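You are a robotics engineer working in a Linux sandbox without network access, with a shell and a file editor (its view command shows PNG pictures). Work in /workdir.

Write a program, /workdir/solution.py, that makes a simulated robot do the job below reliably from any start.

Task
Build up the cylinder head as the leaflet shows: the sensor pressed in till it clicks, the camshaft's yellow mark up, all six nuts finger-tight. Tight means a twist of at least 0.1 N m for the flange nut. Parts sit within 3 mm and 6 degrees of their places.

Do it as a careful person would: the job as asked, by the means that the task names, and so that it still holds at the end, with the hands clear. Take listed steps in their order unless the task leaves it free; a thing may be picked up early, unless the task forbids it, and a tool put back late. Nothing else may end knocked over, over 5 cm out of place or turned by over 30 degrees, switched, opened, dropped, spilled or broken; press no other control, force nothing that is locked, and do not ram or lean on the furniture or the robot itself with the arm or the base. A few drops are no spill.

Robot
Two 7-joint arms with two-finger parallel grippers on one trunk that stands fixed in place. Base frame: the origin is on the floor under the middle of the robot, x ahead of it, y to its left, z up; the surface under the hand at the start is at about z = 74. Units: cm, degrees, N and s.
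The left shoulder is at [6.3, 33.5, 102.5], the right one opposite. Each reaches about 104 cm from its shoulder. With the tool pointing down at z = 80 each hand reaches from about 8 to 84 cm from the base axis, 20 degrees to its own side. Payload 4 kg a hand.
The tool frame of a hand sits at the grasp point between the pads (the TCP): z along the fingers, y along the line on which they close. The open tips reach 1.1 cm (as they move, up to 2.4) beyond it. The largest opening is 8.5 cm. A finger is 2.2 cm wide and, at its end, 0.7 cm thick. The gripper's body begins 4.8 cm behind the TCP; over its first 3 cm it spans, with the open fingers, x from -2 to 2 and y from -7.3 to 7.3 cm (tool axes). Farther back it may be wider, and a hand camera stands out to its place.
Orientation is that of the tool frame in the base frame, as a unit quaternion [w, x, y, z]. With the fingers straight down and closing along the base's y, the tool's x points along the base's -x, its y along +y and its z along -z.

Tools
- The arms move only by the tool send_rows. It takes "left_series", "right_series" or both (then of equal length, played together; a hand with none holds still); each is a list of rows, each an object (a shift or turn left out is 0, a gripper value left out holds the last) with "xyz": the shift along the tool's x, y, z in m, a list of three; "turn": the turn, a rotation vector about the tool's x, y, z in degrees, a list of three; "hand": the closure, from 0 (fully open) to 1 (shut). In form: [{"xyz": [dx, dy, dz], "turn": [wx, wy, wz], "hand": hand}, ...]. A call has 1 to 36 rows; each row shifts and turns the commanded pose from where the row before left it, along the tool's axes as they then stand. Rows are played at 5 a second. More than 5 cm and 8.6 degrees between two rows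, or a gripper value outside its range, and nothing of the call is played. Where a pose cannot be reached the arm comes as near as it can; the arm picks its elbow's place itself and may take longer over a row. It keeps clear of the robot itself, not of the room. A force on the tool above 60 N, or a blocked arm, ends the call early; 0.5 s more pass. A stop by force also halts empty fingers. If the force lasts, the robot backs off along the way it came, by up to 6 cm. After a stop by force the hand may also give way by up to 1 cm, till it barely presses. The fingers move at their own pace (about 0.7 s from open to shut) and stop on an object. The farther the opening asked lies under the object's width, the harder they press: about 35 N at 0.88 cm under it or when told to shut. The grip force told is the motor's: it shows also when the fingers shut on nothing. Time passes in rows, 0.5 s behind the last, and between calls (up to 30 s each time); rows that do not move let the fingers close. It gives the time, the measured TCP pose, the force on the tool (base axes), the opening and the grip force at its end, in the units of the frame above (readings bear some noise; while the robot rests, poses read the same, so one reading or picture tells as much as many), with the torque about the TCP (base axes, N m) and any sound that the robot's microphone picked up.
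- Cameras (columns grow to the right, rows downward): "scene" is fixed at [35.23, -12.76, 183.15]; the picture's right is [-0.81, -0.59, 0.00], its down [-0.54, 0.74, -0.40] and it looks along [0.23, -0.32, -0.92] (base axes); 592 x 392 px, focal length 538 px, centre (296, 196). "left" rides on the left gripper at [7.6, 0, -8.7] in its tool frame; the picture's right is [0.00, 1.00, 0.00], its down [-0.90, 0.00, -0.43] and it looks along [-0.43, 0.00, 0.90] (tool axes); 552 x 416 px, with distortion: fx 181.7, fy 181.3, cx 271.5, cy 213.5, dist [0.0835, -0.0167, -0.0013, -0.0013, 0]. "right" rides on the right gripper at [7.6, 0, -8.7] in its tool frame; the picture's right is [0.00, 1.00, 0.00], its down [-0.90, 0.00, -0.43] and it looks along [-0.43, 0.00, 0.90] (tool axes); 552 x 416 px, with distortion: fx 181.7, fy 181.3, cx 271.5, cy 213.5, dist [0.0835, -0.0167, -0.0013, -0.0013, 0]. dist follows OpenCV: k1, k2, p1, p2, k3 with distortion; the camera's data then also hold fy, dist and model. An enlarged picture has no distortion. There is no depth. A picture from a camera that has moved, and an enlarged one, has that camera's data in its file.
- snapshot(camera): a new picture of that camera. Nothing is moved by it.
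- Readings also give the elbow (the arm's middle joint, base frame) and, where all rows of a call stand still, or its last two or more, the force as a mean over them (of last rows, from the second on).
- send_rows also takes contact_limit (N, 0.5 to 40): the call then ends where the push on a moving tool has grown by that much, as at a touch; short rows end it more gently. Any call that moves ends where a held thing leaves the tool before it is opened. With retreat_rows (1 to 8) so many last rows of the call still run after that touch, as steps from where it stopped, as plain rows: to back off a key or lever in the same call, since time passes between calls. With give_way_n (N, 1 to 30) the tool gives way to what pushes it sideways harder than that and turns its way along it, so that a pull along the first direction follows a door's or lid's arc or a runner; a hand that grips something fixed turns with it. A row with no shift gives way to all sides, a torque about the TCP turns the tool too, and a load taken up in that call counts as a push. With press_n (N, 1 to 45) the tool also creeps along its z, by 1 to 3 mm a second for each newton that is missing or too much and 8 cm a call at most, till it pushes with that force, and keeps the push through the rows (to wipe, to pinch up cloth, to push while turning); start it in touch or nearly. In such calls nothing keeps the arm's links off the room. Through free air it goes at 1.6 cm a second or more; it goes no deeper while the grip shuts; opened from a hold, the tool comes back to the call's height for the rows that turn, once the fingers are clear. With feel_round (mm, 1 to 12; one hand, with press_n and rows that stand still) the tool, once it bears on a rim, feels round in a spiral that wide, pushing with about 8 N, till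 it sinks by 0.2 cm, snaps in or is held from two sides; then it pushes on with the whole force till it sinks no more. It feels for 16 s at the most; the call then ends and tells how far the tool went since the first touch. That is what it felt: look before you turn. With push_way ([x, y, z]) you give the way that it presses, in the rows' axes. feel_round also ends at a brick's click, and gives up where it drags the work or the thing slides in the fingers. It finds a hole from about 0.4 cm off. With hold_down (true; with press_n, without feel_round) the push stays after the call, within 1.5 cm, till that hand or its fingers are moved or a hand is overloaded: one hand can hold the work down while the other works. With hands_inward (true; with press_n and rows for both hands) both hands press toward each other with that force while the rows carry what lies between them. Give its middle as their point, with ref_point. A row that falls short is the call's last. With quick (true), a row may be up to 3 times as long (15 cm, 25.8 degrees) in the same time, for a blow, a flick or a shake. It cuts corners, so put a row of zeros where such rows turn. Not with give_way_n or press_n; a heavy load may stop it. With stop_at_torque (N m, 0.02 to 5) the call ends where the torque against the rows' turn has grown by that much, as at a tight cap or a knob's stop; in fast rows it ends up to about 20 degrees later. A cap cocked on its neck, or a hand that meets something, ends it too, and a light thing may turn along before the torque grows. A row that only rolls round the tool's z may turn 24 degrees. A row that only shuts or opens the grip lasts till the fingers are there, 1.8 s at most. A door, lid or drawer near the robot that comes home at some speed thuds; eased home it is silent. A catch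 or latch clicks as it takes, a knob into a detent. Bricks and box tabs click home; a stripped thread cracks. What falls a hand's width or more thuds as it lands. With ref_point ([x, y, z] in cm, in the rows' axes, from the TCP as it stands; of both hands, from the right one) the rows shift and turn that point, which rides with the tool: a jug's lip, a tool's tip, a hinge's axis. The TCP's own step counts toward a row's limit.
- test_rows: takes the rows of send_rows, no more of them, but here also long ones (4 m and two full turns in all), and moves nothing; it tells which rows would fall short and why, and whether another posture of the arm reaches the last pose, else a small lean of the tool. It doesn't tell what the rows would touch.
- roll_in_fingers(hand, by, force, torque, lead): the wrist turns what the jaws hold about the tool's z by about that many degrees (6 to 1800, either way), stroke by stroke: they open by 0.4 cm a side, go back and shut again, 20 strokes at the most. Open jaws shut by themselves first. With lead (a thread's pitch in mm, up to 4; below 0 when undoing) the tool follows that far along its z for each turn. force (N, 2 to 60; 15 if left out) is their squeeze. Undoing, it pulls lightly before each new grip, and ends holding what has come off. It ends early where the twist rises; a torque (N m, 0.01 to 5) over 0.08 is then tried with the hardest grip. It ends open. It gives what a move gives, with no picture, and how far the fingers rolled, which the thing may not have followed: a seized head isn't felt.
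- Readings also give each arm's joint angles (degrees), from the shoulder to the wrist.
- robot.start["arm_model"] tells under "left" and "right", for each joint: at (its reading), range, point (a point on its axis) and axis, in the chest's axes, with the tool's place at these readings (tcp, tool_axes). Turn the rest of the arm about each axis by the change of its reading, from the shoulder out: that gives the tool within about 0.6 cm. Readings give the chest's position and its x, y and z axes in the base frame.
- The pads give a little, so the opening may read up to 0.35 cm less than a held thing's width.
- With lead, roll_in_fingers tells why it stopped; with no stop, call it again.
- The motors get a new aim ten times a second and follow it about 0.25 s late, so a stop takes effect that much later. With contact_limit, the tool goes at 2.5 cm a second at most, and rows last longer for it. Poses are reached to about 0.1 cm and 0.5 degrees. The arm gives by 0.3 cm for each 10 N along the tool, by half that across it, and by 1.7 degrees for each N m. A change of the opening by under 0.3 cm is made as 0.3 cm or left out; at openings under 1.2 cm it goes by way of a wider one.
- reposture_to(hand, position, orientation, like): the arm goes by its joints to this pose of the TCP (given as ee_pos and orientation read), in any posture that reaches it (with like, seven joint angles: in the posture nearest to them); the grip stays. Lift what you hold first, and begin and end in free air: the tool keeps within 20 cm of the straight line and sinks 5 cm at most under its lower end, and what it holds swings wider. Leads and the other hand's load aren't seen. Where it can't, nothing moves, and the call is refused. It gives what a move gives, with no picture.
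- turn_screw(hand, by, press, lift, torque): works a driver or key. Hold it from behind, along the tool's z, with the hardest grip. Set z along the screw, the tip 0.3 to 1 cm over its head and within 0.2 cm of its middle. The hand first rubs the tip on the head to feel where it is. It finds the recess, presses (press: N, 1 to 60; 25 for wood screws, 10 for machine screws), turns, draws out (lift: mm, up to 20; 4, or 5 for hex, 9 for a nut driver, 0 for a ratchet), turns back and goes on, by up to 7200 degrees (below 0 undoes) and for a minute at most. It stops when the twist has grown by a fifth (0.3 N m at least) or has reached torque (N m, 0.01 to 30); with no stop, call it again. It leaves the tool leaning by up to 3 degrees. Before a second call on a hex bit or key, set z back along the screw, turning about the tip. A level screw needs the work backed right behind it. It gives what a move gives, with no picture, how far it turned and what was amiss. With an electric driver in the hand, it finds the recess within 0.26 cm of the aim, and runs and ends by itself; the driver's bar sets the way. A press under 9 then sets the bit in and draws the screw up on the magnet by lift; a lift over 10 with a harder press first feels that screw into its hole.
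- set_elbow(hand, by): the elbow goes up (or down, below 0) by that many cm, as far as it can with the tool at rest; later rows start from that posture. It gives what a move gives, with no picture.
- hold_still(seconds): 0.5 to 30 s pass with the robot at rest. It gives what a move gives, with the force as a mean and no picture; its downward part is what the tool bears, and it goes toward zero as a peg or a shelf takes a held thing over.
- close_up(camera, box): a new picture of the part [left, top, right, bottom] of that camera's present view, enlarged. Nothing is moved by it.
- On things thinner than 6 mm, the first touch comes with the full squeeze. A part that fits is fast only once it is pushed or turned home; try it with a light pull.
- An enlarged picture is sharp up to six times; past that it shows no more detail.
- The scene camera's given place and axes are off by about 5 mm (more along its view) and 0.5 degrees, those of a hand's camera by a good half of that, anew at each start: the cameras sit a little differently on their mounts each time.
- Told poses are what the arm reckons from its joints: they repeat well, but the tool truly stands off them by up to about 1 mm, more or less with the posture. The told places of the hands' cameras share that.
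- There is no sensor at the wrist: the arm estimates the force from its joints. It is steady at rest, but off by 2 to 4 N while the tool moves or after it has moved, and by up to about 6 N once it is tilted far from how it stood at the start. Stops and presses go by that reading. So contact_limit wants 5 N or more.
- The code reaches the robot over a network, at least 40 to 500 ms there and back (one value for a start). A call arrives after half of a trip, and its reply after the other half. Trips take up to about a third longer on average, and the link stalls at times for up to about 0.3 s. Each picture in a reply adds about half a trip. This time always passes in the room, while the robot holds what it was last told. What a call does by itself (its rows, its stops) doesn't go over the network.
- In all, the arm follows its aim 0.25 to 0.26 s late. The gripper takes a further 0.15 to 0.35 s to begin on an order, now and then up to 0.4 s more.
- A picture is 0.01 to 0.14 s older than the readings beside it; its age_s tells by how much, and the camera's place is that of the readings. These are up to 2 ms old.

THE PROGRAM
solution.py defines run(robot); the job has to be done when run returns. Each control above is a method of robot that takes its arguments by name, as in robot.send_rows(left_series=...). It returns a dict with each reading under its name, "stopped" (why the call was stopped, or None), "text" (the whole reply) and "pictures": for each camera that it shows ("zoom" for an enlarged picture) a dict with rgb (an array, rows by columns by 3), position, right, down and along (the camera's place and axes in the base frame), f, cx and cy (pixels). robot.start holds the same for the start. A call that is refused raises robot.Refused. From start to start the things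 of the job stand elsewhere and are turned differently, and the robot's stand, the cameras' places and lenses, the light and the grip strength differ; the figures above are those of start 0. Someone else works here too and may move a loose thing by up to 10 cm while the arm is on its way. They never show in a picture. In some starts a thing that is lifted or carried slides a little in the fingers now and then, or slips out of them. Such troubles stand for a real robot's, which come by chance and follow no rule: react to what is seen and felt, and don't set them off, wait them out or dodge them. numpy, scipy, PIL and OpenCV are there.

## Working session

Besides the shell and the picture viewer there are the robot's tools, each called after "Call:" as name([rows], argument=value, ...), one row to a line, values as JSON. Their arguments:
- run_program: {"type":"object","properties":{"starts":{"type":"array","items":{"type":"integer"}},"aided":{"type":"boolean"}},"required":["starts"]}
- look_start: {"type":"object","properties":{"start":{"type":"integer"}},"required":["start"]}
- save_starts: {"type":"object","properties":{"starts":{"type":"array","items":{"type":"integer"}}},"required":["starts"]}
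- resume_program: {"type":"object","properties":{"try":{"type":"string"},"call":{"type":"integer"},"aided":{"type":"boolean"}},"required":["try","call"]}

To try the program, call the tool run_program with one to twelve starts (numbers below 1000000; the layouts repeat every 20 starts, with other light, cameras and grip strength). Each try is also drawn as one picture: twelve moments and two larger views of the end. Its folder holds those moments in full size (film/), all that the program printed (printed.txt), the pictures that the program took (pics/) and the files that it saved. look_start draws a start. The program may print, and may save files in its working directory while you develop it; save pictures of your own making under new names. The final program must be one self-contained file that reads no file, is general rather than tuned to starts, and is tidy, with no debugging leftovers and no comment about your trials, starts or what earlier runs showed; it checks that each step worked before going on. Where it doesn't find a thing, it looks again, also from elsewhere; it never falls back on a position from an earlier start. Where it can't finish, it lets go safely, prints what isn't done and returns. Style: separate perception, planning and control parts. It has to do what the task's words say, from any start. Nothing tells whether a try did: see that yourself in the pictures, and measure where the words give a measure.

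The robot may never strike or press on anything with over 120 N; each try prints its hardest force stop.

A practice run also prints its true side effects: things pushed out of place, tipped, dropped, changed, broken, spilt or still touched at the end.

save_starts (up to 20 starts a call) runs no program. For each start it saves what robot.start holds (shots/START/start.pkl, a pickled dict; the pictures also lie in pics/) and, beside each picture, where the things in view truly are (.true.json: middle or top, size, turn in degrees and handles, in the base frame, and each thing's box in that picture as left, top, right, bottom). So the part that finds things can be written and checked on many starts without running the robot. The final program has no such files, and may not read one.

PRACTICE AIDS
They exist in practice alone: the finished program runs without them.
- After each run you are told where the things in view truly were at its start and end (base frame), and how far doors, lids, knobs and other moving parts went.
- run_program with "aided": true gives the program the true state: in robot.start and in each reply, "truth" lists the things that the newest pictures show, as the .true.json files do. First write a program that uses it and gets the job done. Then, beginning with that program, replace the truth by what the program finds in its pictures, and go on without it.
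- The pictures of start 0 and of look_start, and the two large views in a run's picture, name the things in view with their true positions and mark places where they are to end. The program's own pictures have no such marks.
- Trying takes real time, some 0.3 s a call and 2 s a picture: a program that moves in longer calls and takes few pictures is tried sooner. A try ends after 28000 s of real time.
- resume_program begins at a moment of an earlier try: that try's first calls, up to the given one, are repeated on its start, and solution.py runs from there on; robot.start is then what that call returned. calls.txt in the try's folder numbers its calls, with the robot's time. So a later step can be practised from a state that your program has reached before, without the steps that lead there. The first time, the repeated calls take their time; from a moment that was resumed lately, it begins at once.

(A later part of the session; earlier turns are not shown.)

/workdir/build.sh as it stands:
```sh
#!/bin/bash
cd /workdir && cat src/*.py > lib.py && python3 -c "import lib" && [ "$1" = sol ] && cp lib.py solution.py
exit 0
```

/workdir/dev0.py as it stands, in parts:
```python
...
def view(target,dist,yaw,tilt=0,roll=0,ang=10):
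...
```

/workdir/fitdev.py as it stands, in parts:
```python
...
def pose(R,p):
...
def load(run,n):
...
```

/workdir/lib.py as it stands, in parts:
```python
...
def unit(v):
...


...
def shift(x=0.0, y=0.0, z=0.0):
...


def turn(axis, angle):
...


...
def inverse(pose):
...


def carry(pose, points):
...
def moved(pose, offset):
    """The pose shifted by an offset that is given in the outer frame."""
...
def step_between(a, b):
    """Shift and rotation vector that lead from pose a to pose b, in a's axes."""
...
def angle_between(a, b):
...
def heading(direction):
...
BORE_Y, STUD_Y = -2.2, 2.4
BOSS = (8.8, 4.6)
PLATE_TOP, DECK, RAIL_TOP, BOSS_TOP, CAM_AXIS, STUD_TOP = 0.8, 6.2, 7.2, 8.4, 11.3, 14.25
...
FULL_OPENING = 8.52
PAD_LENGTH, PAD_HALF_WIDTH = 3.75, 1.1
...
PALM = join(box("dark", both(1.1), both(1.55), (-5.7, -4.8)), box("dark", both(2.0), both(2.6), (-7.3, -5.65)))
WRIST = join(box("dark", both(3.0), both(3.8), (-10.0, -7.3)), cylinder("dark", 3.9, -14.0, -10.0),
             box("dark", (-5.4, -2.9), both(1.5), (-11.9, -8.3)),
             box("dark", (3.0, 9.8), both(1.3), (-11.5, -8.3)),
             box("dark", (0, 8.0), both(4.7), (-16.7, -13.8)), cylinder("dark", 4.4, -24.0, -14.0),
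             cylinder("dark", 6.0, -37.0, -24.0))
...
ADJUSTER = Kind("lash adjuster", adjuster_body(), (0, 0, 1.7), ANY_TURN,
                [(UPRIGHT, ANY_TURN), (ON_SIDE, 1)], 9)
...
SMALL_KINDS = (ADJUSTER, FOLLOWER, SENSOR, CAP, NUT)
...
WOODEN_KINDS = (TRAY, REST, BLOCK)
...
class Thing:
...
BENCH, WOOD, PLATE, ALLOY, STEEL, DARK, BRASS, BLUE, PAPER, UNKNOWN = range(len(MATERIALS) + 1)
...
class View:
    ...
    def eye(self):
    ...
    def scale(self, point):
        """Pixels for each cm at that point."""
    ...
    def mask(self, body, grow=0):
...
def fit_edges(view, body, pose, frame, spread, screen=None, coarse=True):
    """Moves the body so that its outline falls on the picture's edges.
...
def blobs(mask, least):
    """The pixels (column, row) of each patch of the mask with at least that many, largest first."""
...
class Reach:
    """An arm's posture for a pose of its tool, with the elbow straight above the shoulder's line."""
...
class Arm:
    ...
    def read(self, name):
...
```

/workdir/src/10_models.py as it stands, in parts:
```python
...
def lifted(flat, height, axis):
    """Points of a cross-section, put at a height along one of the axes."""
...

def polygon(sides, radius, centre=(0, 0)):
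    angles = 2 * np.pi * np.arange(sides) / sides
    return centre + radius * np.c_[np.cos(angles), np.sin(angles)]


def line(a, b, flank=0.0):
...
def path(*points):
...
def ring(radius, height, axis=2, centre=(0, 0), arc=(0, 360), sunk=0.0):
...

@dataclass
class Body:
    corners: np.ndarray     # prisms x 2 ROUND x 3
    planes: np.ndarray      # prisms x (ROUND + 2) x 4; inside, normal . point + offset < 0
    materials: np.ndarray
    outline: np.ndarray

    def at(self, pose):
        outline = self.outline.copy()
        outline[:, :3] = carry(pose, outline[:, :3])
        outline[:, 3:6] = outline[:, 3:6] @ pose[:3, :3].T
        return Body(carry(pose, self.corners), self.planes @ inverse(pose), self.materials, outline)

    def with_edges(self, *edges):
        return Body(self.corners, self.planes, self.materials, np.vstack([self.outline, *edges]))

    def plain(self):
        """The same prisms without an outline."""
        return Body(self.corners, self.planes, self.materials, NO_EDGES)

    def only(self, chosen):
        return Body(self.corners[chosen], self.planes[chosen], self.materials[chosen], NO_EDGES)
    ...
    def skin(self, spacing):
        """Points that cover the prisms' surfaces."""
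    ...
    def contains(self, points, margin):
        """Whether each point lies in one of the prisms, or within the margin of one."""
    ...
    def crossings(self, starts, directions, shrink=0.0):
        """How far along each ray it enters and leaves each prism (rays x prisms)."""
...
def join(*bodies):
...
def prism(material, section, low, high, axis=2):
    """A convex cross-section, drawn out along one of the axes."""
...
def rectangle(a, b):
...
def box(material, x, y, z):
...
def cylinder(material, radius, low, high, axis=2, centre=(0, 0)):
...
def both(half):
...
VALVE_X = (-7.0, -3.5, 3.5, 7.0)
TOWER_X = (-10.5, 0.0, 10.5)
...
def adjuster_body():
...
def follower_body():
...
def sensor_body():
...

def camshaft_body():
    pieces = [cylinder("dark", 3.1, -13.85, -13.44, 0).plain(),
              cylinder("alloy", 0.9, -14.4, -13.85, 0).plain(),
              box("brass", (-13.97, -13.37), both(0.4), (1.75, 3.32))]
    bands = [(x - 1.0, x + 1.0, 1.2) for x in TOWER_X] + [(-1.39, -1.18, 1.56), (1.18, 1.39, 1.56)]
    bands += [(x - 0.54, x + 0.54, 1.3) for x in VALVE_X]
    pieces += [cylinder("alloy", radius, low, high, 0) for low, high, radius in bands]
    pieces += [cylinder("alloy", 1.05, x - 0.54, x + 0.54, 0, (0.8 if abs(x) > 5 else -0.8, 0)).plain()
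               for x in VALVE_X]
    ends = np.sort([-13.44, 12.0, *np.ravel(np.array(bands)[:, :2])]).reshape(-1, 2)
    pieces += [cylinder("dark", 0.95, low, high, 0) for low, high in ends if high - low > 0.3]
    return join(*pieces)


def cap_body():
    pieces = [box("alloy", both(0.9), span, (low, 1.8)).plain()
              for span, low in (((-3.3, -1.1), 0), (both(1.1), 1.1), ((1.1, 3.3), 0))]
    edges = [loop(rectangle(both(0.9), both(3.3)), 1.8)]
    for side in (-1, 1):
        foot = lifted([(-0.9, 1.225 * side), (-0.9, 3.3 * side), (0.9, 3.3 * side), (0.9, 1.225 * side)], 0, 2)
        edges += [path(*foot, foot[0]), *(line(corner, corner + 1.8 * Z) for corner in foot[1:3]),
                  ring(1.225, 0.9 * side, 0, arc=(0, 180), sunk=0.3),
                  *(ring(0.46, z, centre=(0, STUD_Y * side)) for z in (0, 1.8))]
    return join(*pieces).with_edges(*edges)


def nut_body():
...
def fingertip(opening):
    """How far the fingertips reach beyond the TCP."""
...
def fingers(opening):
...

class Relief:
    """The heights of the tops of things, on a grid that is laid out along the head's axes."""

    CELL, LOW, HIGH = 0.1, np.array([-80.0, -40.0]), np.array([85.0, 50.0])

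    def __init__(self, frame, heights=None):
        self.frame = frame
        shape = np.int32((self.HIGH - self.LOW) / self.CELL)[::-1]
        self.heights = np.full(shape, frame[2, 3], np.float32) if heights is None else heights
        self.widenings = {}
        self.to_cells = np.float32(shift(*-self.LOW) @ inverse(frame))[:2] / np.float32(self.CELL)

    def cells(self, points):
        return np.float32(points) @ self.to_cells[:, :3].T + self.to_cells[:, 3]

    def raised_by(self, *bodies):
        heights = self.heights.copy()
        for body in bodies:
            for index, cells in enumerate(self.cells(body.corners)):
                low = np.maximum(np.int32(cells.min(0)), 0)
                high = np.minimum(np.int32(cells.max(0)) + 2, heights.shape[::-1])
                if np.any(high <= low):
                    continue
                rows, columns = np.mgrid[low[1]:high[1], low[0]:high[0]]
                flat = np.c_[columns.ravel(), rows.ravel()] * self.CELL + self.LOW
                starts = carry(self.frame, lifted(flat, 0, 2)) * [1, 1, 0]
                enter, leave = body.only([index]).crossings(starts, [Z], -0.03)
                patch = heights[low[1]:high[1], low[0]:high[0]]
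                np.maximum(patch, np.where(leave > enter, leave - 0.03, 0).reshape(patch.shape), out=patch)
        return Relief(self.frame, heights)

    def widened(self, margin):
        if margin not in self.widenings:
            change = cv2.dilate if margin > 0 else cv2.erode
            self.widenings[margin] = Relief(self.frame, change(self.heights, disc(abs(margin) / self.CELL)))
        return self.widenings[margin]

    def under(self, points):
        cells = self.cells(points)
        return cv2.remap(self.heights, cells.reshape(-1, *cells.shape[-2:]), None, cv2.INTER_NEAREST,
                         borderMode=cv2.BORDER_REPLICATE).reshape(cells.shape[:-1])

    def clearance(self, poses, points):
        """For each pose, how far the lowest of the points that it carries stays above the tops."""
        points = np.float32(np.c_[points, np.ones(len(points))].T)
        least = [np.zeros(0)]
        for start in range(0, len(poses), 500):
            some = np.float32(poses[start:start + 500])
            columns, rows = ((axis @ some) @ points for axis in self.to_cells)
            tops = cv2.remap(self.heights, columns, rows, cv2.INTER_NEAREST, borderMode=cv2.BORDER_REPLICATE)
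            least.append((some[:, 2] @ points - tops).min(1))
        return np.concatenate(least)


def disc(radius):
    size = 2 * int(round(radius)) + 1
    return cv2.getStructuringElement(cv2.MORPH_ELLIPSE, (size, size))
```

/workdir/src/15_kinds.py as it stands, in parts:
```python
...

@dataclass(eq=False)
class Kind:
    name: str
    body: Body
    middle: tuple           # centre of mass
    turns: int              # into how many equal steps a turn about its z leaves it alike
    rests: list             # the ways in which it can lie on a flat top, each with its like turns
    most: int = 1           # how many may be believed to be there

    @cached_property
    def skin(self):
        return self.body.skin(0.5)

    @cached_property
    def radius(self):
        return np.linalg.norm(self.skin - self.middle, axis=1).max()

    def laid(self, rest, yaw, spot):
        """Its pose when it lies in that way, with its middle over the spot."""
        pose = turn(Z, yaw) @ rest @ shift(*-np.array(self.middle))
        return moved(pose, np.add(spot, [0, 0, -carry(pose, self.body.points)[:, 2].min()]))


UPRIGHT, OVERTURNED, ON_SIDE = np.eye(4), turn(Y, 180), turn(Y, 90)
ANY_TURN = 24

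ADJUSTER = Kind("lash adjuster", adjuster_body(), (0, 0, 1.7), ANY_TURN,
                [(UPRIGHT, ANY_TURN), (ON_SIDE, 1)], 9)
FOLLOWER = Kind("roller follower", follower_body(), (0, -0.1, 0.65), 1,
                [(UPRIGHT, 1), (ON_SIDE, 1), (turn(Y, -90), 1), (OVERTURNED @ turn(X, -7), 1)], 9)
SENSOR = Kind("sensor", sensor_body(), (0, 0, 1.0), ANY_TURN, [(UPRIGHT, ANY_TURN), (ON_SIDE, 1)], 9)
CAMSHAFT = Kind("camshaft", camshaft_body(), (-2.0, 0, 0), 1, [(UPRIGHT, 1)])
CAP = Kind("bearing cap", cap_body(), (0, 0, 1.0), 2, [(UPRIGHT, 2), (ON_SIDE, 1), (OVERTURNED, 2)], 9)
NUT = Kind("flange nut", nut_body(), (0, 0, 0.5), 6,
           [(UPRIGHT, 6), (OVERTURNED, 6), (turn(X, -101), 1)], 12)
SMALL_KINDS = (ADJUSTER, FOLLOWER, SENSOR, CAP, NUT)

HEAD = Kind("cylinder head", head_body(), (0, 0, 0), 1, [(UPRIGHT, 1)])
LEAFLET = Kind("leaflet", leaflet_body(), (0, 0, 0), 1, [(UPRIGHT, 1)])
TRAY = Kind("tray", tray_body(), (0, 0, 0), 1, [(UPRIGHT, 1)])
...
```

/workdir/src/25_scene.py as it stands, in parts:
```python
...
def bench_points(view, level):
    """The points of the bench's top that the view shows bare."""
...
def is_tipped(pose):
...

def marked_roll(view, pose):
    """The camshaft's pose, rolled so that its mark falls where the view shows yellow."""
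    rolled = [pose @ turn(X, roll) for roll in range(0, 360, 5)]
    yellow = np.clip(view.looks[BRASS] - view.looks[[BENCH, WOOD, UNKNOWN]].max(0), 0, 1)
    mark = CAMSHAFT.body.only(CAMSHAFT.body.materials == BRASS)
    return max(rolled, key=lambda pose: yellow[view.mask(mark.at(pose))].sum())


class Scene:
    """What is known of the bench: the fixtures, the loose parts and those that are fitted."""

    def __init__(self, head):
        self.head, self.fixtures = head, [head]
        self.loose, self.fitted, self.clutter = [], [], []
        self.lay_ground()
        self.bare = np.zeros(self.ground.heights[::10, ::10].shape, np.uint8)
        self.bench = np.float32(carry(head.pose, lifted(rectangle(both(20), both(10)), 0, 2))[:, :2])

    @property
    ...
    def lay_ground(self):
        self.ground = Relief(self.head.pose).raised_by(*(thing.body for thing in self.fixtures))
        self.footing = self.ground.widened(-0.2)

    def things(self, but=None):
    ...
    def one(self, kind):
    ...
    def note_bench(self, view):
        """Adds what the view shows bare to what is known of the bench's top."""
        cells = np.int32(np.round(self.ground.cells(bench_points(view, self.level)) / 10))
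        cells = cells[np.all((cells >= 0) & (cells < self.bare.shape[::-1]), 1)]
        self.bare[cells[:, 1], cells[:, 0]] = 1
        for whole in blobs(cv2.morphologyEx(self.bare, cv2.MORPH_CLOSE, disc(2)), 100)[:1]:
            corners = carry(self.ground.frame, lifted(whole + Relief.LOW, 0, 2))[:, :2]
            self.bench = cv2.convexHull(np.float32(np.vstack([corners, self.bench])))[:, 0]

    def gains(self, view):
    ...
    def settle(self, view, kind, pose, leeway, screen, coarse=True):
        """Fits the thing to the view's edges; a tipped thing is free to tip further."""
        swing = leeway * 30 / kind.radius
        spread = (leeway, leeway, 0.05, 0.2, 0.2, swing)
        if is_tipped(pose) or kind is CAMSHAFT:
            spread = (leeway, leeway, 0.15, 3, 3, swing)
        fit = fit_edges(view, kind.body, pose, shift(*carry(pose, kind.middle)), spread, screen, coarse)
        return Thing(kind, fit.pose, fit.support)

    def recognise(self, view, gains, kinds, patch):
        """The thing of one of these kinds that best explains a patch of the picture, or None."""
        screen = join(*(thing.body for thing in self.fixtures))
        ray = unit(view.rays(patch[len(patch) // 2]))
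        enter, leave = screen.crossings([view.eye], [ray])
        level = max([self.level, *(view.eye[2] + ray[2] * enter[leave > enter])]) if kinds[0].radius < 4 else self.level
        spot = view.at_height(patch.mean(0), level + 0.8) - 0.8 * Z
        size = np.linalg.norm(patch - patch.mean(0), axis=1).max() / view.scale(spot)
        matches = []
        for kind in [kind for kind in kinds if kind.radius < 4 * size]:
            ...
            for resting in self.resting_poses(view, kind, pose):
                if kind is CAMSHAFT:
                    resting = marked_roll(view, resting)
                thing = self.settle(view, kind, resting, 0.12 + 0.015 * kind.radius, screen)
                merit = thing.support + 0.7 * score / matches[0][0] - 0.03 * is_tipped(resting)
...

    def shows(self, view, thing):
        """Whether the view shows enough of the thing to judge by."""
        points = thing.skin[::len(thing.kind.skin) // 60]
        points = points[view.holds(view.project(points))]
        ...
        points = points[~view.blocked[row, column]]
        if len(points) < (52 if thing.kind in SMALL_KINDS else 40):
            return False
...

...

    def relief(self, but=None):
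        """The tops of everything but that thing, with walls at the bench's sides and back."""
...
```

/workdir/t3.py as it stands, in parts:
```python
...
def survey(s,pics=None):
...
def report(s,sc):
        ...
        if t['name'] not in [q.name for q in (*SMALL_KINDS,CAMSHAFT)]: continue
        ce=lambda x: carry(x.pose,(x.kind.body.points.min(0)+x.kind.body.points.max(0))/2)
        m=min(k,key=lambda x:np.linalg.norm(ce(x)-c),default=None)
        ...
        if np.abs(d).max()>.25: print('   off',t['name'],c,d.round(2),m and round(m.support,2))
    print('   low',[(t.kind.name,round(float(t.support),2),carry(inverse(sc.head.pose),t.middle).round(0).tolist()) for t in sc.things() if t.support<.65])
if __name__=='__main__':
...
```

```bash
cd /workdir; export OMP_NUM_THREADS=1 OPENBLAS_NUM_THREADS=1; python3 - <<'E'
import re
s=open('src/10_models.py').read()
a=s.index('def camshaft_body():'); b=s.index('def cap_body():')
s=s[:a]+'''LOBE_BASE, LOBE_NOSE, LOBE_THROW, LOBE_HALF_WIDTH = 1.295, 0.975, 0.91, 0.555
LOBE_ANGLES = (29, 145, 170, 5)


def lobe_body(x):
    """A cam whose nose points along y."""
    flank = np.degrees(np.arccos((LOBE_BASE - LOBE_NOSE) / LOBE_THROW))
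    arcs = ((LOBE_NOSE, (LOBE_THROW, 0), both(flank)), (LOBE_BASE, (0, 0), (flank, 360 - flank)))
    section = np.vstack([polygon(count, radius, centre, arc) for count, (radius, centre, arc) in zip((4, 8), arcs)])
    faces = x - LOBE_HALF_WIDTH, x + LOBE_HALF_WIDTH
    edges = [line(*lifted(section[ends], face, 0)) for face in faces for ends in ([3, 4], [-1, 0])]
    for radius, centre, arc in arcs:
        edges += [ring(radius, face, 0, centre, arc) for face in faces]
        edges += [line((faces[0], *centre), (faces[1], *centre), side) for side in both(radius)]
    return prism("alloy", section, *faces, 0).plain().with_edges(*edges)


def camshaft_body():
    pieces = [cylinder("dark", 3.15, -13.85, -13.44, 0).plain(),
              cylinder("alloy", 0.9, -14.4, -13.85, 0).plain(),
              box("brass", (-14.02, -13.42), both(0.41), (1.7, 3.28))]
    bands = [(x - 0.98, x + 0.98, 1.2) for x in TOWER_X] + [(-1.39, -1.17, 1.55), (1.17, 1.39, 1.55)]
    pieces += [cylinder("alloy", radius, low, high, 0) for low, high, radius in bands]
    pieces += [lobe_body(x).at(turn(X, angle)) for x, angle in zip(VALVE_X, LOBE_ANGLES)]
    ends = [-13.44, 11.96, *np.ravel(np.array(bands)[:, :2]), *np.add.outer(VALVE_X, both(LOBE_HALF_WIDTH)).flat]
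    pieces += [cylinder("dark", 0.94, low, high, 0) for low, high in np.sort(ends).reshape(-1, 2) if high - low > 0.3]
    return join(*pieces)


'''+s[b:]
s=s.replace('''def polygon(sides, radius, centre=(0, 0)):
    angles = 2 * np.pi * np.arange(sides) / sides
''','''def polygon(corners, radius, centre=(0, 0), arc=None):
    angles = np.radians(np.linspace(*(arc or (0, 360)), corners, endpoint=bool(arc)))
''')
a=s.index('class Relief:'); b=s.index('def disc(radius)')
s=s[:a]+'''class Relief:
    """The heights of the tops of things, on a level grid whose corner is the frame."""

    def __init__(self, frame, cell, heights):
        self.frame, self.cell, self.heights = frame, cell, heights
        self.to_cells = np.float32(inverse(frame)[:2] / cell)
        self.widenings = {}

    def cells(self, points):
        return np.float32(points) @ self.to_cells[:, :3].T + self.to_cells[:, 3]

    def points(self, cells):
        return carry(self.frame, lifted(np.multiply(cells, self.cell), 0, 2))

    def raised_by(self, *bodies):
        heights = self.heights.copy()
        for body in bodies:
            cells = self.cells(body.corners)
            lows = np.maximum(np.int32(cells.min(1)), 0)
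            highs = np.minimum(np.int32(cells.max(1)) + 2, heights.shape[::-1])
            for index in np.flatnonzero(np.all(highs > lows, 1)):
                area = tuple(slice(low, high) for low, high in zip(lows[index], highs[index]))[::-1]
                starts = self.points(np.mgrid[area][::-1].reshape(2, -1).T) * [1, 1, 0]
                enter, leave = body.only([index]).crossings(starts, [Z], -0.03)
                tops = np.where(leave > enter, leave - 0.03, 0).reshape(heights[area].shape)
                heights[area] = np.maximum(heights[area], tops)
        return Relief(self.frame, self.cell, heights)

    def around(self, point, half):
        """The square part that reaches that far from the point."""
        corner, size = np.round(self.cells(point) - half / self.cell), int(2 * half / self.cell)
        heights = cv2.warpAffine(self.heights, np.c_[np.eye(2), -corner], (size, size),
                                 flags=cv2.INTER_NEAREST, borderMode=cv2.BORDER_REPLICATE)
        return Relief(self.frame @ shift(*corner * self.cell), self.cell, heights)

    def coarser(self, factor):
        heights = cv2.dilate(self.heights, np.ones((factor | 1,) * 2, np.uint8))
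        return Relief(self.frame, self.cell * factor, heights[::factor, ::factor].copy())

    def widened(self, margin):
        if margin not in self.widenings:
            change = cv2.dilate if margin > 0 else cv2.erode
            self.widenings[margin] = Relief(self.frame, self.cell, change(self.heights, disc(abs(margin) / self.cell)))
        return self.widenings[margin]

    def clearance(self, poses, points):
        """For each pose, how far the lowest of the points that it carries stays above the tops."""
        points = np.float32(np.c_[points, np.ones(len(points))].T)
        least = [np.zeros(0)]
        for start in range(0, len(poses), 200):
            some = np.float32(poses[start:start + 200])
            columns, rows = ((axis @ some) @ points for axis in self.to_cells)
            tops = cv2.remap(self.heights, columns, rows, cv2.INTER_NEAREST, borderMode=cv2.BORDER_REPLICATE)
            least.append((some[:, 2] @ points - tops).min(1))
        return np.concatenate(least)


'''+s[b:]
open('src/10_models.py','w').write(s)

s=open('src/15_kinds.py').read()
s=s.replace('''    most: int = 1           # how many may be believed to be there
''','''    pinches: list = field(default_factory=list)
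''')
s=s.replace('''@dataclass(eq=False)
class Kind:''','''@dataclass
class Pinch:
    """Two opposite faces of a part. The frame lies midway, with its y across them."""
    frame: np.ndarray
    width: float
    half: tuple             # how far the faces reach along the frame's x and z


def lobe_pinches():
    """The ways to hold the camshaft by the cam that lies nearest to its centre of mass."""
    pinches = []
    for spin in np.arange(-90, 90, 5):
        nose = LOBE_THROW * np.cos(np.radians(LOBE_ANGLES[1] - spin))
        low, high = min(-LOBE_BASE, nose - LOBE_NOSE), max(LOBE_BASE, nose + LOBE_NOSE)
        frame = shift(VALVE_X[1]) @ turn(X, spin) @ shift(y=(low + high) / 2)
        pinches.append(Pinch(frame, high - low, (LOBE_HALF_WIDTH, LOBE_THROW)))
    return pinches


@dataclass(eq=False)
class Kind:''')
a=s.index('ADJUSTER = Kind'); b=s.index('SMALL_KINDS =')
s=s[:a]+'''ADJUSTER = Kind("lash adjuster", adjuster_body(), (0, 0, 1.7), ANY_TURN,
                [(UPRIGHT, ANY_TURN), (ON_SIDE, 1)], [Pinch(shift(z=1.5), 1.2, (0, 1.35))])
FOLLOWER = Kind("roller follower", follower_body(), (0, -0.1, 0.65), 1,
                [(UPRIGHT, 1), (ON_SIDE, 1), (turn(Y, -90), 1), (OVERTURNED @ turn(X, -7), 1)],
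                [Pinch(shift(z=0.6) @ turn(Z, 90), 1.4, (2.9, 0.6)), Pinch(shift(z=0.4), 5.86, (0.7, 0.4))])
SENSOR = Kind("sensor", sensor_body(), (0, 0, 1.0), ANY_TURN,
              [(UPRIGHT, ANY_TURN), (ON_SIDE, 1)], [Pinch(shift(z=1.25), 1.87, (0, 1.2))])
CAMSHAFT = Kind("camshaft", camshaft_body(), (-2.5, 0, 0), 1, [(UPRIGHT, 1)], lobe_pinches())
CAP = Kind("bearing cap", cap_body(), (0, 0, 1.0), 2, [(UPRIGHT, 2), (ON_SIDE, 1), (OVERTURNED, 2)],
           [Pinch(shift(z=0.9) @ turn(Z, 90), 1.8, (3.3, 0.9)), Pinch(shift(z=0.9), 6.6, (0.9, 0.9))])
NUT = Kind("flange nut", nut_body(), (0, 0, 0.5), 6, [(UPRIGHT, 6), (OVERTURNED, 6), (turn(X, -101), 1)],
           [Pinch(shift(z=0.65), 1.3, (0.35, 0.45))])
'''+s[b:]
open('src/15_kinds.py','w').write(s)

s=open('src/25_scene.py').read()
s=s.replace('''        self.lay_ground()
        self.bare = np.zeros(self.ground.heights[::10, ::10].shape, np.uint8)
        self.bench = np.float32(carry(head.pose, lifted(rectangle(both(20), both(10)), 0, 2))[:, :2])
''','''        self.flat = Relief(head.pose @ shift(-80, -40), 0.1, np.full((900, 1650), self.level, np.float32))
        self.bare = Relief(self.flat.frame, 1.0, np.zeros((90, 165), np.uint8))
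        self.bench = np.float32(carry(head.pose, lifted(rectangle(both(20), both(10)), 0, 2))[:, :2])
        self.lay_ground()
''')
s=s.replace('''        self.ground = Relief(self.head.pose).raised_by(*(thing.body for thing in self.fixtures))
        self.footing = self.ground.widened(-0.2)
''','''        """Maps the tops of all that stays in place. Beyond the bench's sides and back it puts walls."""
        ground = self.flat.raised_by(*(thing.body for thing in self.fixtures))
        self.footing = ground.widened(-0.2)
        corners = np.int32(ground.cells(lifted(self.bench, self.level, 2)))
        free = cv2.fillConvexPoly(np.zeros(ground.heights.shape, np.uint8), corners, 1)
        free[:int(ground.cells(carry(self.head.pose, -7 * Y))[1]), corners[:, 0].min():corners[:, 0].max()] = 1
        self.ground = ground.raised_by(*self.clutter)
        np.maximum(self.ground.heights, self.level + 14, out=self.ground.heights, where=free == 0)
''')
s=s.replace('''        cells = np.int32(np.round(self.ground.cells(bench_points(view, self.level)) / 10))
        cells = cells[np.all((cells >= 0) & (cells < self.bare.shape[::-1]), 1)]
        self.bare[cells[:, 1], cells[:, 0]] = 1
        for whole in blobs(cv2.morphologyEx(self.bare, cv2.MORPH_CLOSE, disc(2)), 100)[:1]:
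            corners = carry(self.ground.frame, lifted(whole + Relief.LOW, 0, 2))[:, :2]
            self.bench = cv2.convexHull(np.float32(np.vstack([corners, self.bench])))[:, 0]
''','''        seen, cells = self.bare.heights, np.int32(np.round(self.bare.cells(bench_points(view, self.level))))
        cells = cells[np.all((cells >= 0) & (cells < seen.shape[::-1]), 1)]
        seen[cells[:, 1], cells[:, 0]] = 1
        for whole in blobs(cv2.morphologyEx(seen, cv2.MORPH_CLOSE, disc(2)), 100)[:1]:
            self.bench = cv2.convexHull(np.float32(np.vstack([self.bare.points(whole)[:, :2], self.bench])))[:, 0]
''')
a=s.index('    def relief(self, but=None):')
s=s[:a]+'''    def parts(self, but=None):
        return [thing.body for thing in (*self.fitted, *self.loose) if thing is not but]

    def relief(self):
        """The tops of everything, in coarse cells."""
        return self.ground.raised_by(*self.parts()).coarser(4)

    def relief_around(self, point, but=None):
        """The tops near the point in fine cells, without that one thing."""
        return self.ground.around(point, 18).raised_by(*self.parts(but))
'''
open('src/25_scene.py','w').write(s)
E
./build.sh; python3 - <<'E'
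s=open('/workdir/t3.py').read()
s=s.replace("ce=lambda x: carry(x.pose,(x.kind.body.points.min(0)+x.kind.body.points.max(0))/2)","ce=lambda x: carry(x.pose,(-1.14,.14,-.04) if x.kind is CAMSHAFT else (x.kind.body.points.min(0)+x.kind.body.points.max(0))/2)")
s=s.replace("    print('   low'","    print('   cam',sc.one(CAMSHAFT).pose[2,:3].round(2))\n    print('   low'")
open('/workdir/t3.py','w').write(s)
E
python3 t3.py 20 36 26 32 37 38 27
```

```text
20 {'head': 1, 'leaflet': 1, 'tray': 1, 'rest': 1, 'block': 1, 'camshaft': 1, 'sensor': 1, 'follower': 4, 'adjuster': 4, 'nut': 6, 'cap': 3}
   off camshaft [ 40.1 -63.4  78.1] [-0.25 -0.   -0.16] 0.6
   off flange nut [ 48.3 -83.   74.6] [-0.25  0.05 -0.06] 0.8
   cam [ 0.01 -0.35  0.93]
   low [('camshaft', 0.6, [23.0, 3.0, 4.0]), ('lash adjuster', 0.63, [-9.0, 11.0, 2.0]), ('lash adjuster', 0.61, [-39.0, 4.0, 2.0]), ('lash adjuster', 0.61, [-31.0, 8.0, 2.0])]
   time 1.0 5.2
36 {'head': 1, 'leaflet': 1, 'tray': 1, 'rest': 1, 'block': 1, 'camshaft': 1, 'cap': 3, 'sensor': 1, 'follower': 4, 'adjuster': 4, 'nut': 6}
   cam [-0.   -0.01  1.  ]
   low []
   time 1.0 5.0
26 {'head': 1, 'leaflet': 1, 'rest': 1, 'block': 1, 'tray': 1, 'camshaft': 1, 'follower': 4, 'adjuster': 4, 'cap': 3, 'sensor': 1, 'nut': 6}
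   cam [-0.  0.  1.]
   low [('lash adjuster', 0.61, [-36.0, 10.0, 2.0])]
   time 1.1 5.2
32 {'head': 1, 'leaflet': 1, 'rest': 1, 'tray': 1, 'block': 1, 'camshaft': 1, 'cap': 3, 'follower': 4, 'sensor': 1, 'adjuster': 5, 'nut': 6}
   cam [-0.08 -0.15  0.99]
   low [('lash adjuster', 0.57, [-27.0, -10.0, 1.0])]
   time 1.1 5.7
37 {'head': 1, 'leaflet': 1, 'rest': 1, 'block': 1, 'tray': 1, 'camshaft': 1, 'follower': 4, 'adjuster': 4, 'nut': 6, 'sensor': 1, 'cap': 3}
   off roller follower [55.8 29.7 75.3] [ 0.43 -0.34  0.34] 0.65
   cam [-0.    0.82  0.57]
   low [('sensor', 0.65, [-42.0, -4.0, 1.0]), ('lash adjuster', 0.58, [-18.0, -7.0, 1.0]), ('lash adjuster', 0.64, [-30.0, 6.0, 2.0])]
   time 1.1 5.0
38 {'head': 1, 'leaflet': 1, 'rest': 1, 'tray': 1, 'block': 1, 'camshaft': 1, 'follower': 4, 'adjuster': 3, 'nut': 6, 'sensor': 1, 'cap': 3}
   off lash adjuster [87.9 21.1 75.8] [-14.59   4.2   -0.05] 0.52
   cam [-0.08 -0.2   0.98]
   low [('flange nut', 0.62, [15.0, 11.0, 1.0]), ('sensor', 0.6, [-42.0, -5.0, 1.0]), ('lash adjuster', 0.52, [-29.0, 7.0, 2.0])]
   time 1.1 4.7
27 {'head': 1, 'leaflet': 1, 'rest': 1, 'tray': 1, 'block': 1, 'camshaft': 1, 'cap': 3, 'follower': 4, 'adjuster': 4, 'nut': 6, 'sensor': 1}
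   off roller follower [40.3 56.5 75.7] [ 0.49 16.45 -0.83] 0.77
   cam [-0.09 -0.54 -0.84]
   low [('camshaft', 0.45, [5.0, -11.0, 2.0]), ('roller follower', 0.42, [-0.0, -9.0, 1.0]), ('sensor', 0.61, [-26.0, -14.0, 1.0]), ('lash adjuster', 0.51, [-34.0, 8.0, 2.0])]
   time 1.2 6.3
```

```bash
cd /workdir; export OMP_NUM_THREADS=1 OPENBLAS_NUM_THREADS=1; python3 - <<'E'
s=open('src/25_scene.py').read()
a=s.index('def marked_roll'); b=s.index('class Scene')
s=s[:a]+'''def marked_roll(view, pose):
    """The camshaft's pose, rolled so that its mark falls where the view shows yellow."""
    red, green, blue = cv2.split(np.float32(view.rgb) + 6)
    yellow = np.float32((green > 2.1 * blue) & (green > 0.65 * red))
    yellow = cv2.GaussianBlur(yellow, (0, 0), 0.3 * view.scale(pose[:3, 3]))
    mark = CAMSHAFT.body.only(CAMSHAFT.body.materials == BRASS)
    rolled = [pose @ turn(X, roll) for roll in sorted(range(-180, 180, 4), key=abs)]
    return max(rolled, key=lambda pose: yellow[view.mask(mark.at(pose))].sum())


'''+s[b:]
s=s.replace('''        swing = leeway * 30 / kind.radius
        spread = (leeway, leeway, 0.05, 0.2, 0.2, swing)
        if is_tipped(pose) or kind is CAMSHAFT:
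            spread = (leeway, leeway, 0.15, 3, 3, swing)
        fit = fit_edges(view, kind.body, pose, shift(*carry(pose, kind.middle)), spread, screen, coarse)
        return Thing(kind, fit.pose, fit.support)
''','''        frame = moved(turn(Z, heading(pose[:3, 0])), carry(pose, kind.middle))
        tipping = (0.15, 3, 3) if is_tipped(pose) else (0.05, 0.2, 0.2)
        if kind is CAMSHAFT:
            rough = fit_edges(view, kind.body, pose, frame, (2 * leeway, leeway, 0.15, 0.01, 1, 1), screen, coarse)
            pose, tipping, coarse = marked_roll(view, rough.pose), (0.15, 5, 1), False
            frame = moved(frame, carry(pose, kind.middle) - frame[:3, 3])
        fit = fit_edges(view, kind.body, pose, frame, (leeway, leeway, *tipping, leeway * 30 / kind.radius), screen, coarse)
        return Thing(kind, fit.pose, fit.support)
''')
s=s.replace('''                if kind is CAMSHAFT:
                    resting = marked_roll(view, resting)
''','')
s=s.replace("if len(points) < (52 if thing.kind in SMALL_KINDS else 40):","if len(points) < {CAMSHAFT: 58, **dict.fromkeys(WOODEN_KINDS, 40)}.get(thing.kind, 52):")
s=s.replace("points = thing.skin[::len(thing.kind.skin) // 60]","points = thing.skin[np.linspace(0, len(thing.kind.skin) - 1, 60, dtype=int)]")
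open('src/25_scene.py','w').write(s)
E
./build.sh; python3 t3.py 20 36 26 32 37 38 27 | grep -v "low\|time\|head"
```

```text
   off camshaft [ 40.1 -63.4  78.1] [-0.25  0.01 -0.15] 0.65
   off flange nut [ 48.3 -83.   74.6] [-0.25  0.05 -0.06] 0.8
   cam [0.   0.01 1.  ]
   cam [-0. -0.  1.]
   off camshaft [ 68.1 -14.6  78.1] [-0.18 -0.37 -0.  ] 0.71
   cam [0.   0.01 1.  ]
   cam [-0.08 -0.19  0.98]
   cam [-0.    0.01  1.  ]
   off lash adjuster [87.9 21.1 75.8] [-14.59   4.2   -0.05] 0.52
   cam [-0.08 -0.2   0.98]
   cam [-0.08 -0.17  0.98]
```

```bash
cd /workdir; export OMP_NUM_THREADS=1 OPENBLAS_NUM_THREADS=1; cat > src/33_holds.py <<'E'


# ======================================================================================
# Planning: holds, and the transfers that bring a part to its seat
# ======================================================================================

PLAY = 0.7                  # how far the fingers open to let a part go
HOVER = 4.0                 # from how high the tool comes straight down
MOST_LEAN, MOST_TILT = 62, 35
MARGIN_COSTS = {0.1: 1.5, 0.3: 0.7, 0.7: 0.2, 1.2: 0.0}
REGRASP_COST = 2.0
WRIST_SKIN = join(PALM, WRIST).skin(1.5)


@dataclass
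class Seat:
    """A place for a part. It may be let go as much as `drop` above it."""
    kind: Kind
    pose: np.ndarray
    drop: float = 0.0
    entry: float = 0.0      # how far above the seat the part first meets what guides it


@dataclass
class Holds:
    """The ways to hold a kind of part: the tool's poses in its frame, the widths and the costs."""
    tools: np.ndarray
    widths: np.ndarray
    costs: np.ndarray


@dataclass
class Transfer:
    side: str
    thing: Thing
    seat: Seat
    pick: np.ndarray        # the tool's poses where it takes the part and where it lets it go
    place: np.ndarray
    goal: np.ndarray        # the part's pose in the seat, turned as it is held
    width: float
    cost: float


@lru_cache
def finger_skin(opening, wider=PLAY):
    """Points that cover the fingers on their way between an opening and a wider one."""
    openings = np.minimum(np.linspace(opening, opening + wider, 2 + int(wider)), FULL_OPENING)
    bodies = [fingers(each) for each in openings]
    return np.vstack([join(*(body.only([0, 1, 6, 7]) for body in bodies)).skin(0.6),
                      join(bodies[0], bodies[-1]).skin(1.1)])


def pinch_holds(kind, pinch, lean):
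    """The holds on one pair of faces at one lean, as (cost, tool pose in the part's frame)."""
    grid = np.meshgrid(*(np.linspace(-half, half, 1 + int(half / 0.05)) for half in pinch.half))
    frame = pinch.frame @ turn(Y, lean)
    face = carry(turn(Y, -lean), np.c_[grid[0].ravel(), np.zeros(grid[0].size), grid[1].ravel()])[:, ::2]
    skin, middle = carry(inverse(frame), kind.skin), carry(inverse(frame), kind.middle)[::2]
    proud = skin[np.abs(skin[:, 1]) > pinch.width / 2 + 0.05]
    hand, tip, found = join(PALM, WRIST), fingertip(pinch.width), []
    for depth in np.arange(-2.0, 2.3, 0.2):
        for slide in np.arange(-2.0, 2.1, 0.5):
            inset = np.minimum(PAD_HALF_WIDTH - np.abs(face[:, 0] - slide), depth - face[:, 1])
            touch = face[inset > 0.05]
            if len(touch) < 3 or inset.max() < 0.35:
                continue
            spread = np.sqrt(12 * touch.var(0).sum())
            lever = np.linalg.norm(touch.mean(0) - middle)
            cost = 0.5 / spread + 0.3 / inset.max() + 0.04 * kind.radius * lever + 0.1 * abs(slide)
            if spread < 0.6 or np.any((np.abs(proud[:, 0] - slide) < PAD_HALF_WIDTH + 0.1) & (proud[:, 2] < depth + 0.1)):
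                continue
            found.append((cost, shift(slide, 0, depth - tip)))
    found.sort(key=lambda hold: hold[0])
    return [(cost, frame @ offset @ flip) for cost, offset in found[:3 if kind is CAMSHAFT else 40]
            for flip in (UPRIGHT, turn(Z, 180))
            if not hand.contains(carry(inverse(offset @ flip), skin[::1 + len(skin) // 150]), 0.6).any()]


@lru_cache
def holds_on(kind):
    leans = range(0, 360 if kind.turns % 2 else 181, 15)
    found = [(tool, round(pinch.width, 1), cost) for pinch in kind.pinches for lean in leans
             for cost, tool in pinch_holds(kind, pinch, lean)]
    return Holds(*map(np.array, zip(*found)))


def way_in(tools):
    """The direction from which the fingers slide over a part: from above, as far as the pads allow."""
    across = tools[..., :3, 1]
    return unit(Z - across * across[..., 2:])


def raised(poses, offsets):
    poses = poses.copy()
    poses[..., :3, 3] += offsets
    return poses


def cramping(relief, tools, skin, drop):
    """For each tool pose the cost of the fingers' tight room, and how far it must be raised."""
    costs, rises = np.full(len(tools), np.inf), np.zeros(len(tools))
    tilted = np.abs(tools[:, 2, 1]) > 0.05
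    backed = raised(tools, 2 * way_in(tools))
    alive = np.arange(len(tools))
    for margin, cost in MARGIN_COSTS.items():
        gaps = relief.widened(margin).clearance(tools[alive], skin)
        aside = tilted[alive]
        gaps[aside] = np.minimum(gaps[aside], relief.widened(margin).clearance(backed[alive[aside]], skin))
        rise = np.maximum(0.15 - gaps, 0)
        alive, rise = alive[rise <= drop], rise[rise <= drop]
        better = cost + rise < costs[alive]
        costs[alive[better]], rises[alive[better]] = (cost + rise)[better], rise[better]
    return costs, rises


class Planner:
    """Chooses how to take a part and where to put it, for the scene as it is now."""

    def __init__(self, scene, reaches, failures):
        self.scene, self.reaches, self.failures = scene, reaches, failures
        self.relief = scene.relief()
        self.accesses = {}

    def access(self, place):
        """For each arm and each hold on a thing, or on a part in a seat: the cost, the tool's
        pose and the part's like-looking pose that goes with it."""
        if id(place) in self.accesses:
            return self.accesses[id(place)][1]
        kind, holds = place.kind, holds_on(place.kind)
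        likes = np.array([place.pose @ turn(Z, 360 * step / kind.turns) for step in range(kind.turns)])
        tools = likes[:, None] @ holds.tools
        lean = np.degrees(np.arccos(np.clip(-tools[..., 2, 2], -1, 1)))
        tilt = np.degrees(np.arcsin(np.minimum(np.abs(tools[..., 2, 1]), 1)))
        costs = 0.6 * (lean / 45) ** 2 + 0.3 * (tilt / 15) ** 2
        fine = (lean < MOST_LEAN) & (tilt < MOST_TILT)
        strains = np.full((len(self.reaches), *fine.shape), np.inf)
        for strain, reach in zip(strains, self.reaches.values()):
            strain[fine] = np.maximum(reach.strain(tools[fine]), reach.strain(raised(tools[fine], HOVER * Z)))
        fine = np.isfinite(strains).any(0)
        drop = getattr(place, "drop", 0.0)
        fine[fine] = self.relief.widened(0.8).clearance(tools[fine], WRIST_SKIN) > 0.5 - drop
        near = self.scene.relief_around(carry(place.pose, kind.middle), getattr(place, "leaver", place))
        for width in np.unique(holds.widths):
            some = fine & (holds.widths == width)
            cramp, rises = cramping(near, tools[some], finger_skin(width), drop)
            costs[some] += cramp
            tools[some] = raised(tools[some], rises[:, None] * Z)
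        for failed in self.failures:
            costs += 1.0 * (np.linalg.norm(tools[..., :3, 3] - failed[:3, 3], axis=-1) < 0.6) * (
                np.einsum("...ij,ij->...", tools[..., :3, :3], failed[:3, :3]) > 2.85)
        result = {}
        for side, total in zip(self.reaches, np.where(fine, costs, np.inf) + strains):
            best = total.argmin(0), np.arange(len(holds.costs))
            result[side] = total[best], tools[best], likes[best[0]]
        self.accesses[id(place)] = place, result
        return result

    def transfer(self, thing, seat, usual):
        """The cheapest way to bring the thing into the seat with one hold; `usual` is the arm at hand."""
        holds, options = holds_on(thing.kind), []
        for side in self.reaches:
            (taking, picks, likes), (putting, places, goals) = self.access(thing)[side], self.access(seat)[side]
            total = holds.costs + taking + putting + 0.4 * (side != usual)
            best = total.argmin()
            options.append(Transfer(side, thing, seat, picks[best], places[best],
                                    goals[best] @ inverse(likes[best]) @ thing.pose, holds.widths[best], total[best]))
        return min(options, key=lambda option: option.cost)
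E
./build.sh; cat > t4.py <<'E'
from t3 import *
def seats_of(H):
    S=lambda k,x,y,z,d=0,e=0: Seat(k,H@shift(x,y,z),d,e)
    return [[S(ADJUSTER,x,BORE_Y,5.0,1.5) for x in VALVE_X],[S(FOLLOWER,x,0,8.2) for x in VALVE_X],[S(SENSOR,*BOSS,BOSS_TOP,.8)],[S(CAMSHAFT,0,0,CAM_AXIS)],
      [S(CAP,x,0,CAM_AXIS,1.5) for x in TOWER_X],[S(NUT,x,y,13.8) for x in TOWER_X for y in both(STUD_Y)]]
if __name__=='__main__':
    for k in (*SMALL_KINDS,CAMSHAFT):
        t=time.time(); h=holds_on(k); print(k.name,len(h.costs),round(time.time()-t,1),h.costs.min().round(2),h.costs.max().round(2),len(finger_skin(h.widths[0])),len(WRIST_SKIN))
    for s in map(int,sys.argv[1:]):
        sc=survey(s)[0]; st=pickle.load(open(f'shots/{s%20}/start.pkl','rb')); R={a:Reach(st,a) for a in('left','right')}; side='left'; print('==',s)
        for seats in seats_of(sc.head.pose):
            while seats:
                t=time.time(); P=Planner(sc,R,[]); O=[P.transfer(th,se,side) for th in sc.loose if th.kind is seats[0].kind for se in seats]
                if not O: print('none left'); break
                o=min(O,key=lambda o:o.cost); side=o.side
                L=lambda T:round(float(angle_between(T[:3,2],-Z)))
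                print(f'{o.thing.kind.name[-8:]:8}',carry(inverse(sc.head.pose),o.thing.middle).round(0),o.thing.pose[2,:3].round(1),side[0],round(o.cost,2),o.width,L(o.pick),L(o.place),step_between(o.pick,o.thing.pose)[:3].round(2),round(time.time()-t,1))
                sc.loose.remove(o.thing); sc.fitted.append(Thing(o.thing.kind,o.seat.pose)); seats[:]=[x for x in seats if x is not o.seat]
E
python3 t4.py 20 32
```

```text
lash adjuster 1040 0.1 0.47 1.11 1329 762
roller follower 3840 0.6 0.39 1.02 1330 762
sensor 1040 0.1 0.5 1.2 1272 762
bearing cap 2080 0.4 0.41 0.71 1307 762
flange nut 180 0.1 0.79 1.67 1348 762
camshaft 2380 4.1 1.07 1.18 1307 762
== 20
adjuster [-9. 11.  2.] [-0. -0.  1.] r 2.1 1.2 0 0 [0.   0.   4.35] 0.5
adjuster [ -4. -13.   2.] [-0. -0.  1.] r 1.7 1.2 0 0 [ 0.   -0.    4.35] 0.3
adjuster [-31.   8.   2.] [-0.  0.  1.] r 1.93 1.2 15 15 [-0.39 -0.    4.3 ] 0.2
adjuster [-39.   4.   2.] [0. 0. 1.] r 2.32 1.2 15 15 [-0.39 -0.    4.3 ] 0.1
follower [-12.  18.   1.] [0. 0. 1.] r 2.39 1.4 0 0 [-0.   -0.    2.65] 0.2
follower [  8. -11.   1.] [-0. -0.  1.] r 3.01 5.9 0 0 [-0.    0.    2.14] 0.1
follower [-44.   4.   1.] [0. 0. 1.] l inf 1.4 180 180 [0.   0.   1.05] 0.1
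follower [-20.  20.   1.] [-0. -0.  1.] l inf 1.4 180 180 [0.   0.   1.05] 0.1
sensor   [-12. -11.   1.] [-1. -0. -0.] l inf 1.9 90 180 [ 0.    0.   -0.21] 0.1
camshaft [23.  3.  4.] [0. 0. 1.] r 1.7 3.0 0 0 [-3.5   0.21  0.97] 0.1
ring cap [10. 15.  1.] [-0.  0.  1.] r 1.21 6.6 0 0 [0.   0.   2.05] 0.2
ring cap [36.  3.  1.] [0. 0. 1.] r 1.24 6.6 0 0 [0.   0.   2.05] 0.1
ring cap [ 36. -15.   1.] [0. 0. 1.] r 1.44 6.6 15 15 [0.23 0.   2.22] 0.1
ange nut [31.  7.  0.] [ 0. -0.  1.] r 1.22 1.3 0 0 [-0.   0.   3.1] 0.2
ange nut [31. 22.  0.] [ 0. -0.  1.] r 1.22 1.3 0 0 [0.  0.  3.1] 0.3
ange nut [ 15. -11.   0.] [-0. -0.  1.] r 1.39 1.3 0 0 [0.  0.  3.1] 0.2
ange nut [ 17. -16.   0.] [-0. -0.  1.] r 1.62 1.3 0 0 [0.  0.  3.1] 0.1
ange nut [36. -4.  1.] [ 0. -0. -1.] l inf 1.3 60 120 [1.56 0.   1.53] 0.1
ange nut [42.  4.  1.] [-0.  0. -1.] l inf 1.3 60 120 [1.56 0.   1.53] 0.0
== 32
adjuster [-43.  -9.   2.] [0. 0. 1.] l 1.7 1.2 0 0 [-0.    0.    4.35] 0.6
adjuster [-42. -13.   2.] [ 0. -0.  1.] l 1.71 1.2 0 0 [-0.    0.    4.35] 0.6
adjuster [ -6. -13.   2.] [ 0. -0.  1.] l 1.71 1.2 0 0 [-0.   -0.    4.35] 0.4
adjuster [-33.  17.   2.] [-0.  0.  1.] l 1.9 1.2 15 15 [-0.39 -0.    4.3 ] 0.2
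follower [-38.  -2.   2.] [ 0. -0.  1.] l 1.56 5.9 0 0 [-0.    0.    2.14] 0.2
follower [-10. -13.   1.] [ 0. -0.  1.] l 2.36 5.9 0 0 [-0.5  -0.    2.14] 0.2
follower [-16.  -9.   1.] [ 1. -0.  0.] l inf 1.4 90 180 [0.   0.   1.05] 0.1
follower [-27. -11.   2.] [-0. -0.  1.] l inf 1.4 180 180 [0.   0.   1.05] 0.1
sensor   [-16.  -1.   2.] [-1. -0. -0.] l inf 1.9 90 180 [ 0.    0.   -0.21] 0.1
camshaft [-8. 15.  2.] [-0.1 -0.2  1. ] l inf 2.8 79 90 [3.5  0.1  1.39] 0.1
ring cap [  0. -12.   1.] [ 0. -0.  1.] l 1.56 1.8 15 15 [-0.23 -0.    3.51] 0.2
ring cap [51.  5.  1.] [-0. -0.  1.] r 1.79 6.6 15 15 [-0.23 -0.    2.22] 0.1
ring cap [29. -7.  1.] [ 0. -0.  1.] r 1.98 6.6 15 15 [0.27 0.   2.42] 0.1
ange nut [35. 10.  0.] [0. 0. 1.] r 1.22 1.3 0 0 [-0.   0.   3.1] 0.3
ange nut [ 13. -14.   0.] [-0. -0.  1.] r 1.22 1.3 0 0 [-0.   0.   3.1] 0.2
ange nut [ 16. -11.   0.] [-0. -0.  1.] r 1.24 1.3 0 0 [-0.   0.   3.1] 0.2
ange nut [31. 12.  0.] [ 0. -0.  1.] r 1.8 1.3 15 15 [-1.17 -0.    3.08] 0.1
ange nut [36. 22.  0.] [0. 0. 1.] r 2.42 1.3 30 30 [-0.83 -0.    3.02] 0.1
ange nut [33.  1.  1.] [-0. -0. -1.] l inf 1.3 60 120 [1.56 0.   1.53] 0.0
```

```bash
cd /workdir; export OMP_NUM_THREADS=1 OPENBLAS_NUM_THREADS=1; cat > /tmp/q.py <<'E'
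import sys; sys.path.insert(0,'/workdir')
from t4 import *
for s,k,idx in((20,SENSOR,2),(32,CAMSHAFT,3)):
    sc=survey(s)[0]; st=pickle.load(open(f'shots/{s%20}/start.pkl','rb')); R={a:Reach(st,a) for a in('left','right')}
    P=Planner(sc,R,[]); th=sc.one(k); se=seats_of(sc.head.pose)[idx][0]; h=holds_on(k)
    print(th.pose.round(2))
    ang=np.round(np.degrees(np.arccos(np.clip(-h.tools[:,2,2],-1,1))))
    for pl in(th,se):
        for side,(c,t,_) in P.access(pl).items():
            print(side,{int(a):(int(np.isfinite(c[ang==a]).sum()),round(float(c[ang==a].min()),1)) for a in np.unique(ang) if np.isfinite(c[ang==a]).any()})
E
python3 /tmp/q.py
```

```text
[[  0.     0.11  -0.99  56.5 ]
 [  0.    -0.99  -0.11 -29.42]
 [ -1.    -0.    -0.    74.93]
 [  0.     0.     0.     1.  ]]
left {}
right {75: (2, 0.5)}
left {}
right {0: (68, 0.2), 15: (68, 0.3), 30: (51, 0.5)}
[[ 6.000e-02  9.800e-01  2.000e-01  8.134e+01]
 [-1.000e+00  7.000e-02 -7.000e-02  6.530e+00]
 [-8.000e-02 -1.900e-01  9.800e-01  7.609e+01]
 [ 0.000e+00  0.000e+00  0.000e+00  1.000e+00]]
left {25: (12, 0.6), 29: (4, 0.4), 30: (6, 0.6), 33: (4, 0.9), 35: (2, 1.6), 36: (4, 0.4), 38: (2, 0.6), 41: (2, 1.0)}
right {41: (4, 1.3), 52: (3, 1.8), 55: (2, 3.4)}
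left {0: (6, 0.2), 5: (12, 0.3), 10: (6, 0.4), 15: (18, 0.3), 16: (18, 0.3), 18: (18, 0.5), 20: (6, 0.9), 21: (18, 0.7), 25: (18, 1.0), 29: (9, 1.5), 30: (21, 0.5), 31: (12, 0.7), 33: (21, 0.9), 35: (3, 2.3), 36: (12, 1.2), 38: (14, 1.9), 41: (6, 2.7)}
right {5: (6, 0.3), 10: (6, 0.4), 15: (12, 0.6), 16: (12, 0.8), 18: (6, 1.0), 20: (6, 0.9), 21: (12, 0.7), 25: (18, 0.9), 29: (9, 1.3), 30: (3, 1.5), 33: (9, 1.7), 35: (3, 2.0), 38: (7, 2.3), 41: (3, 2.1), 45: (3, 2.4)}
```

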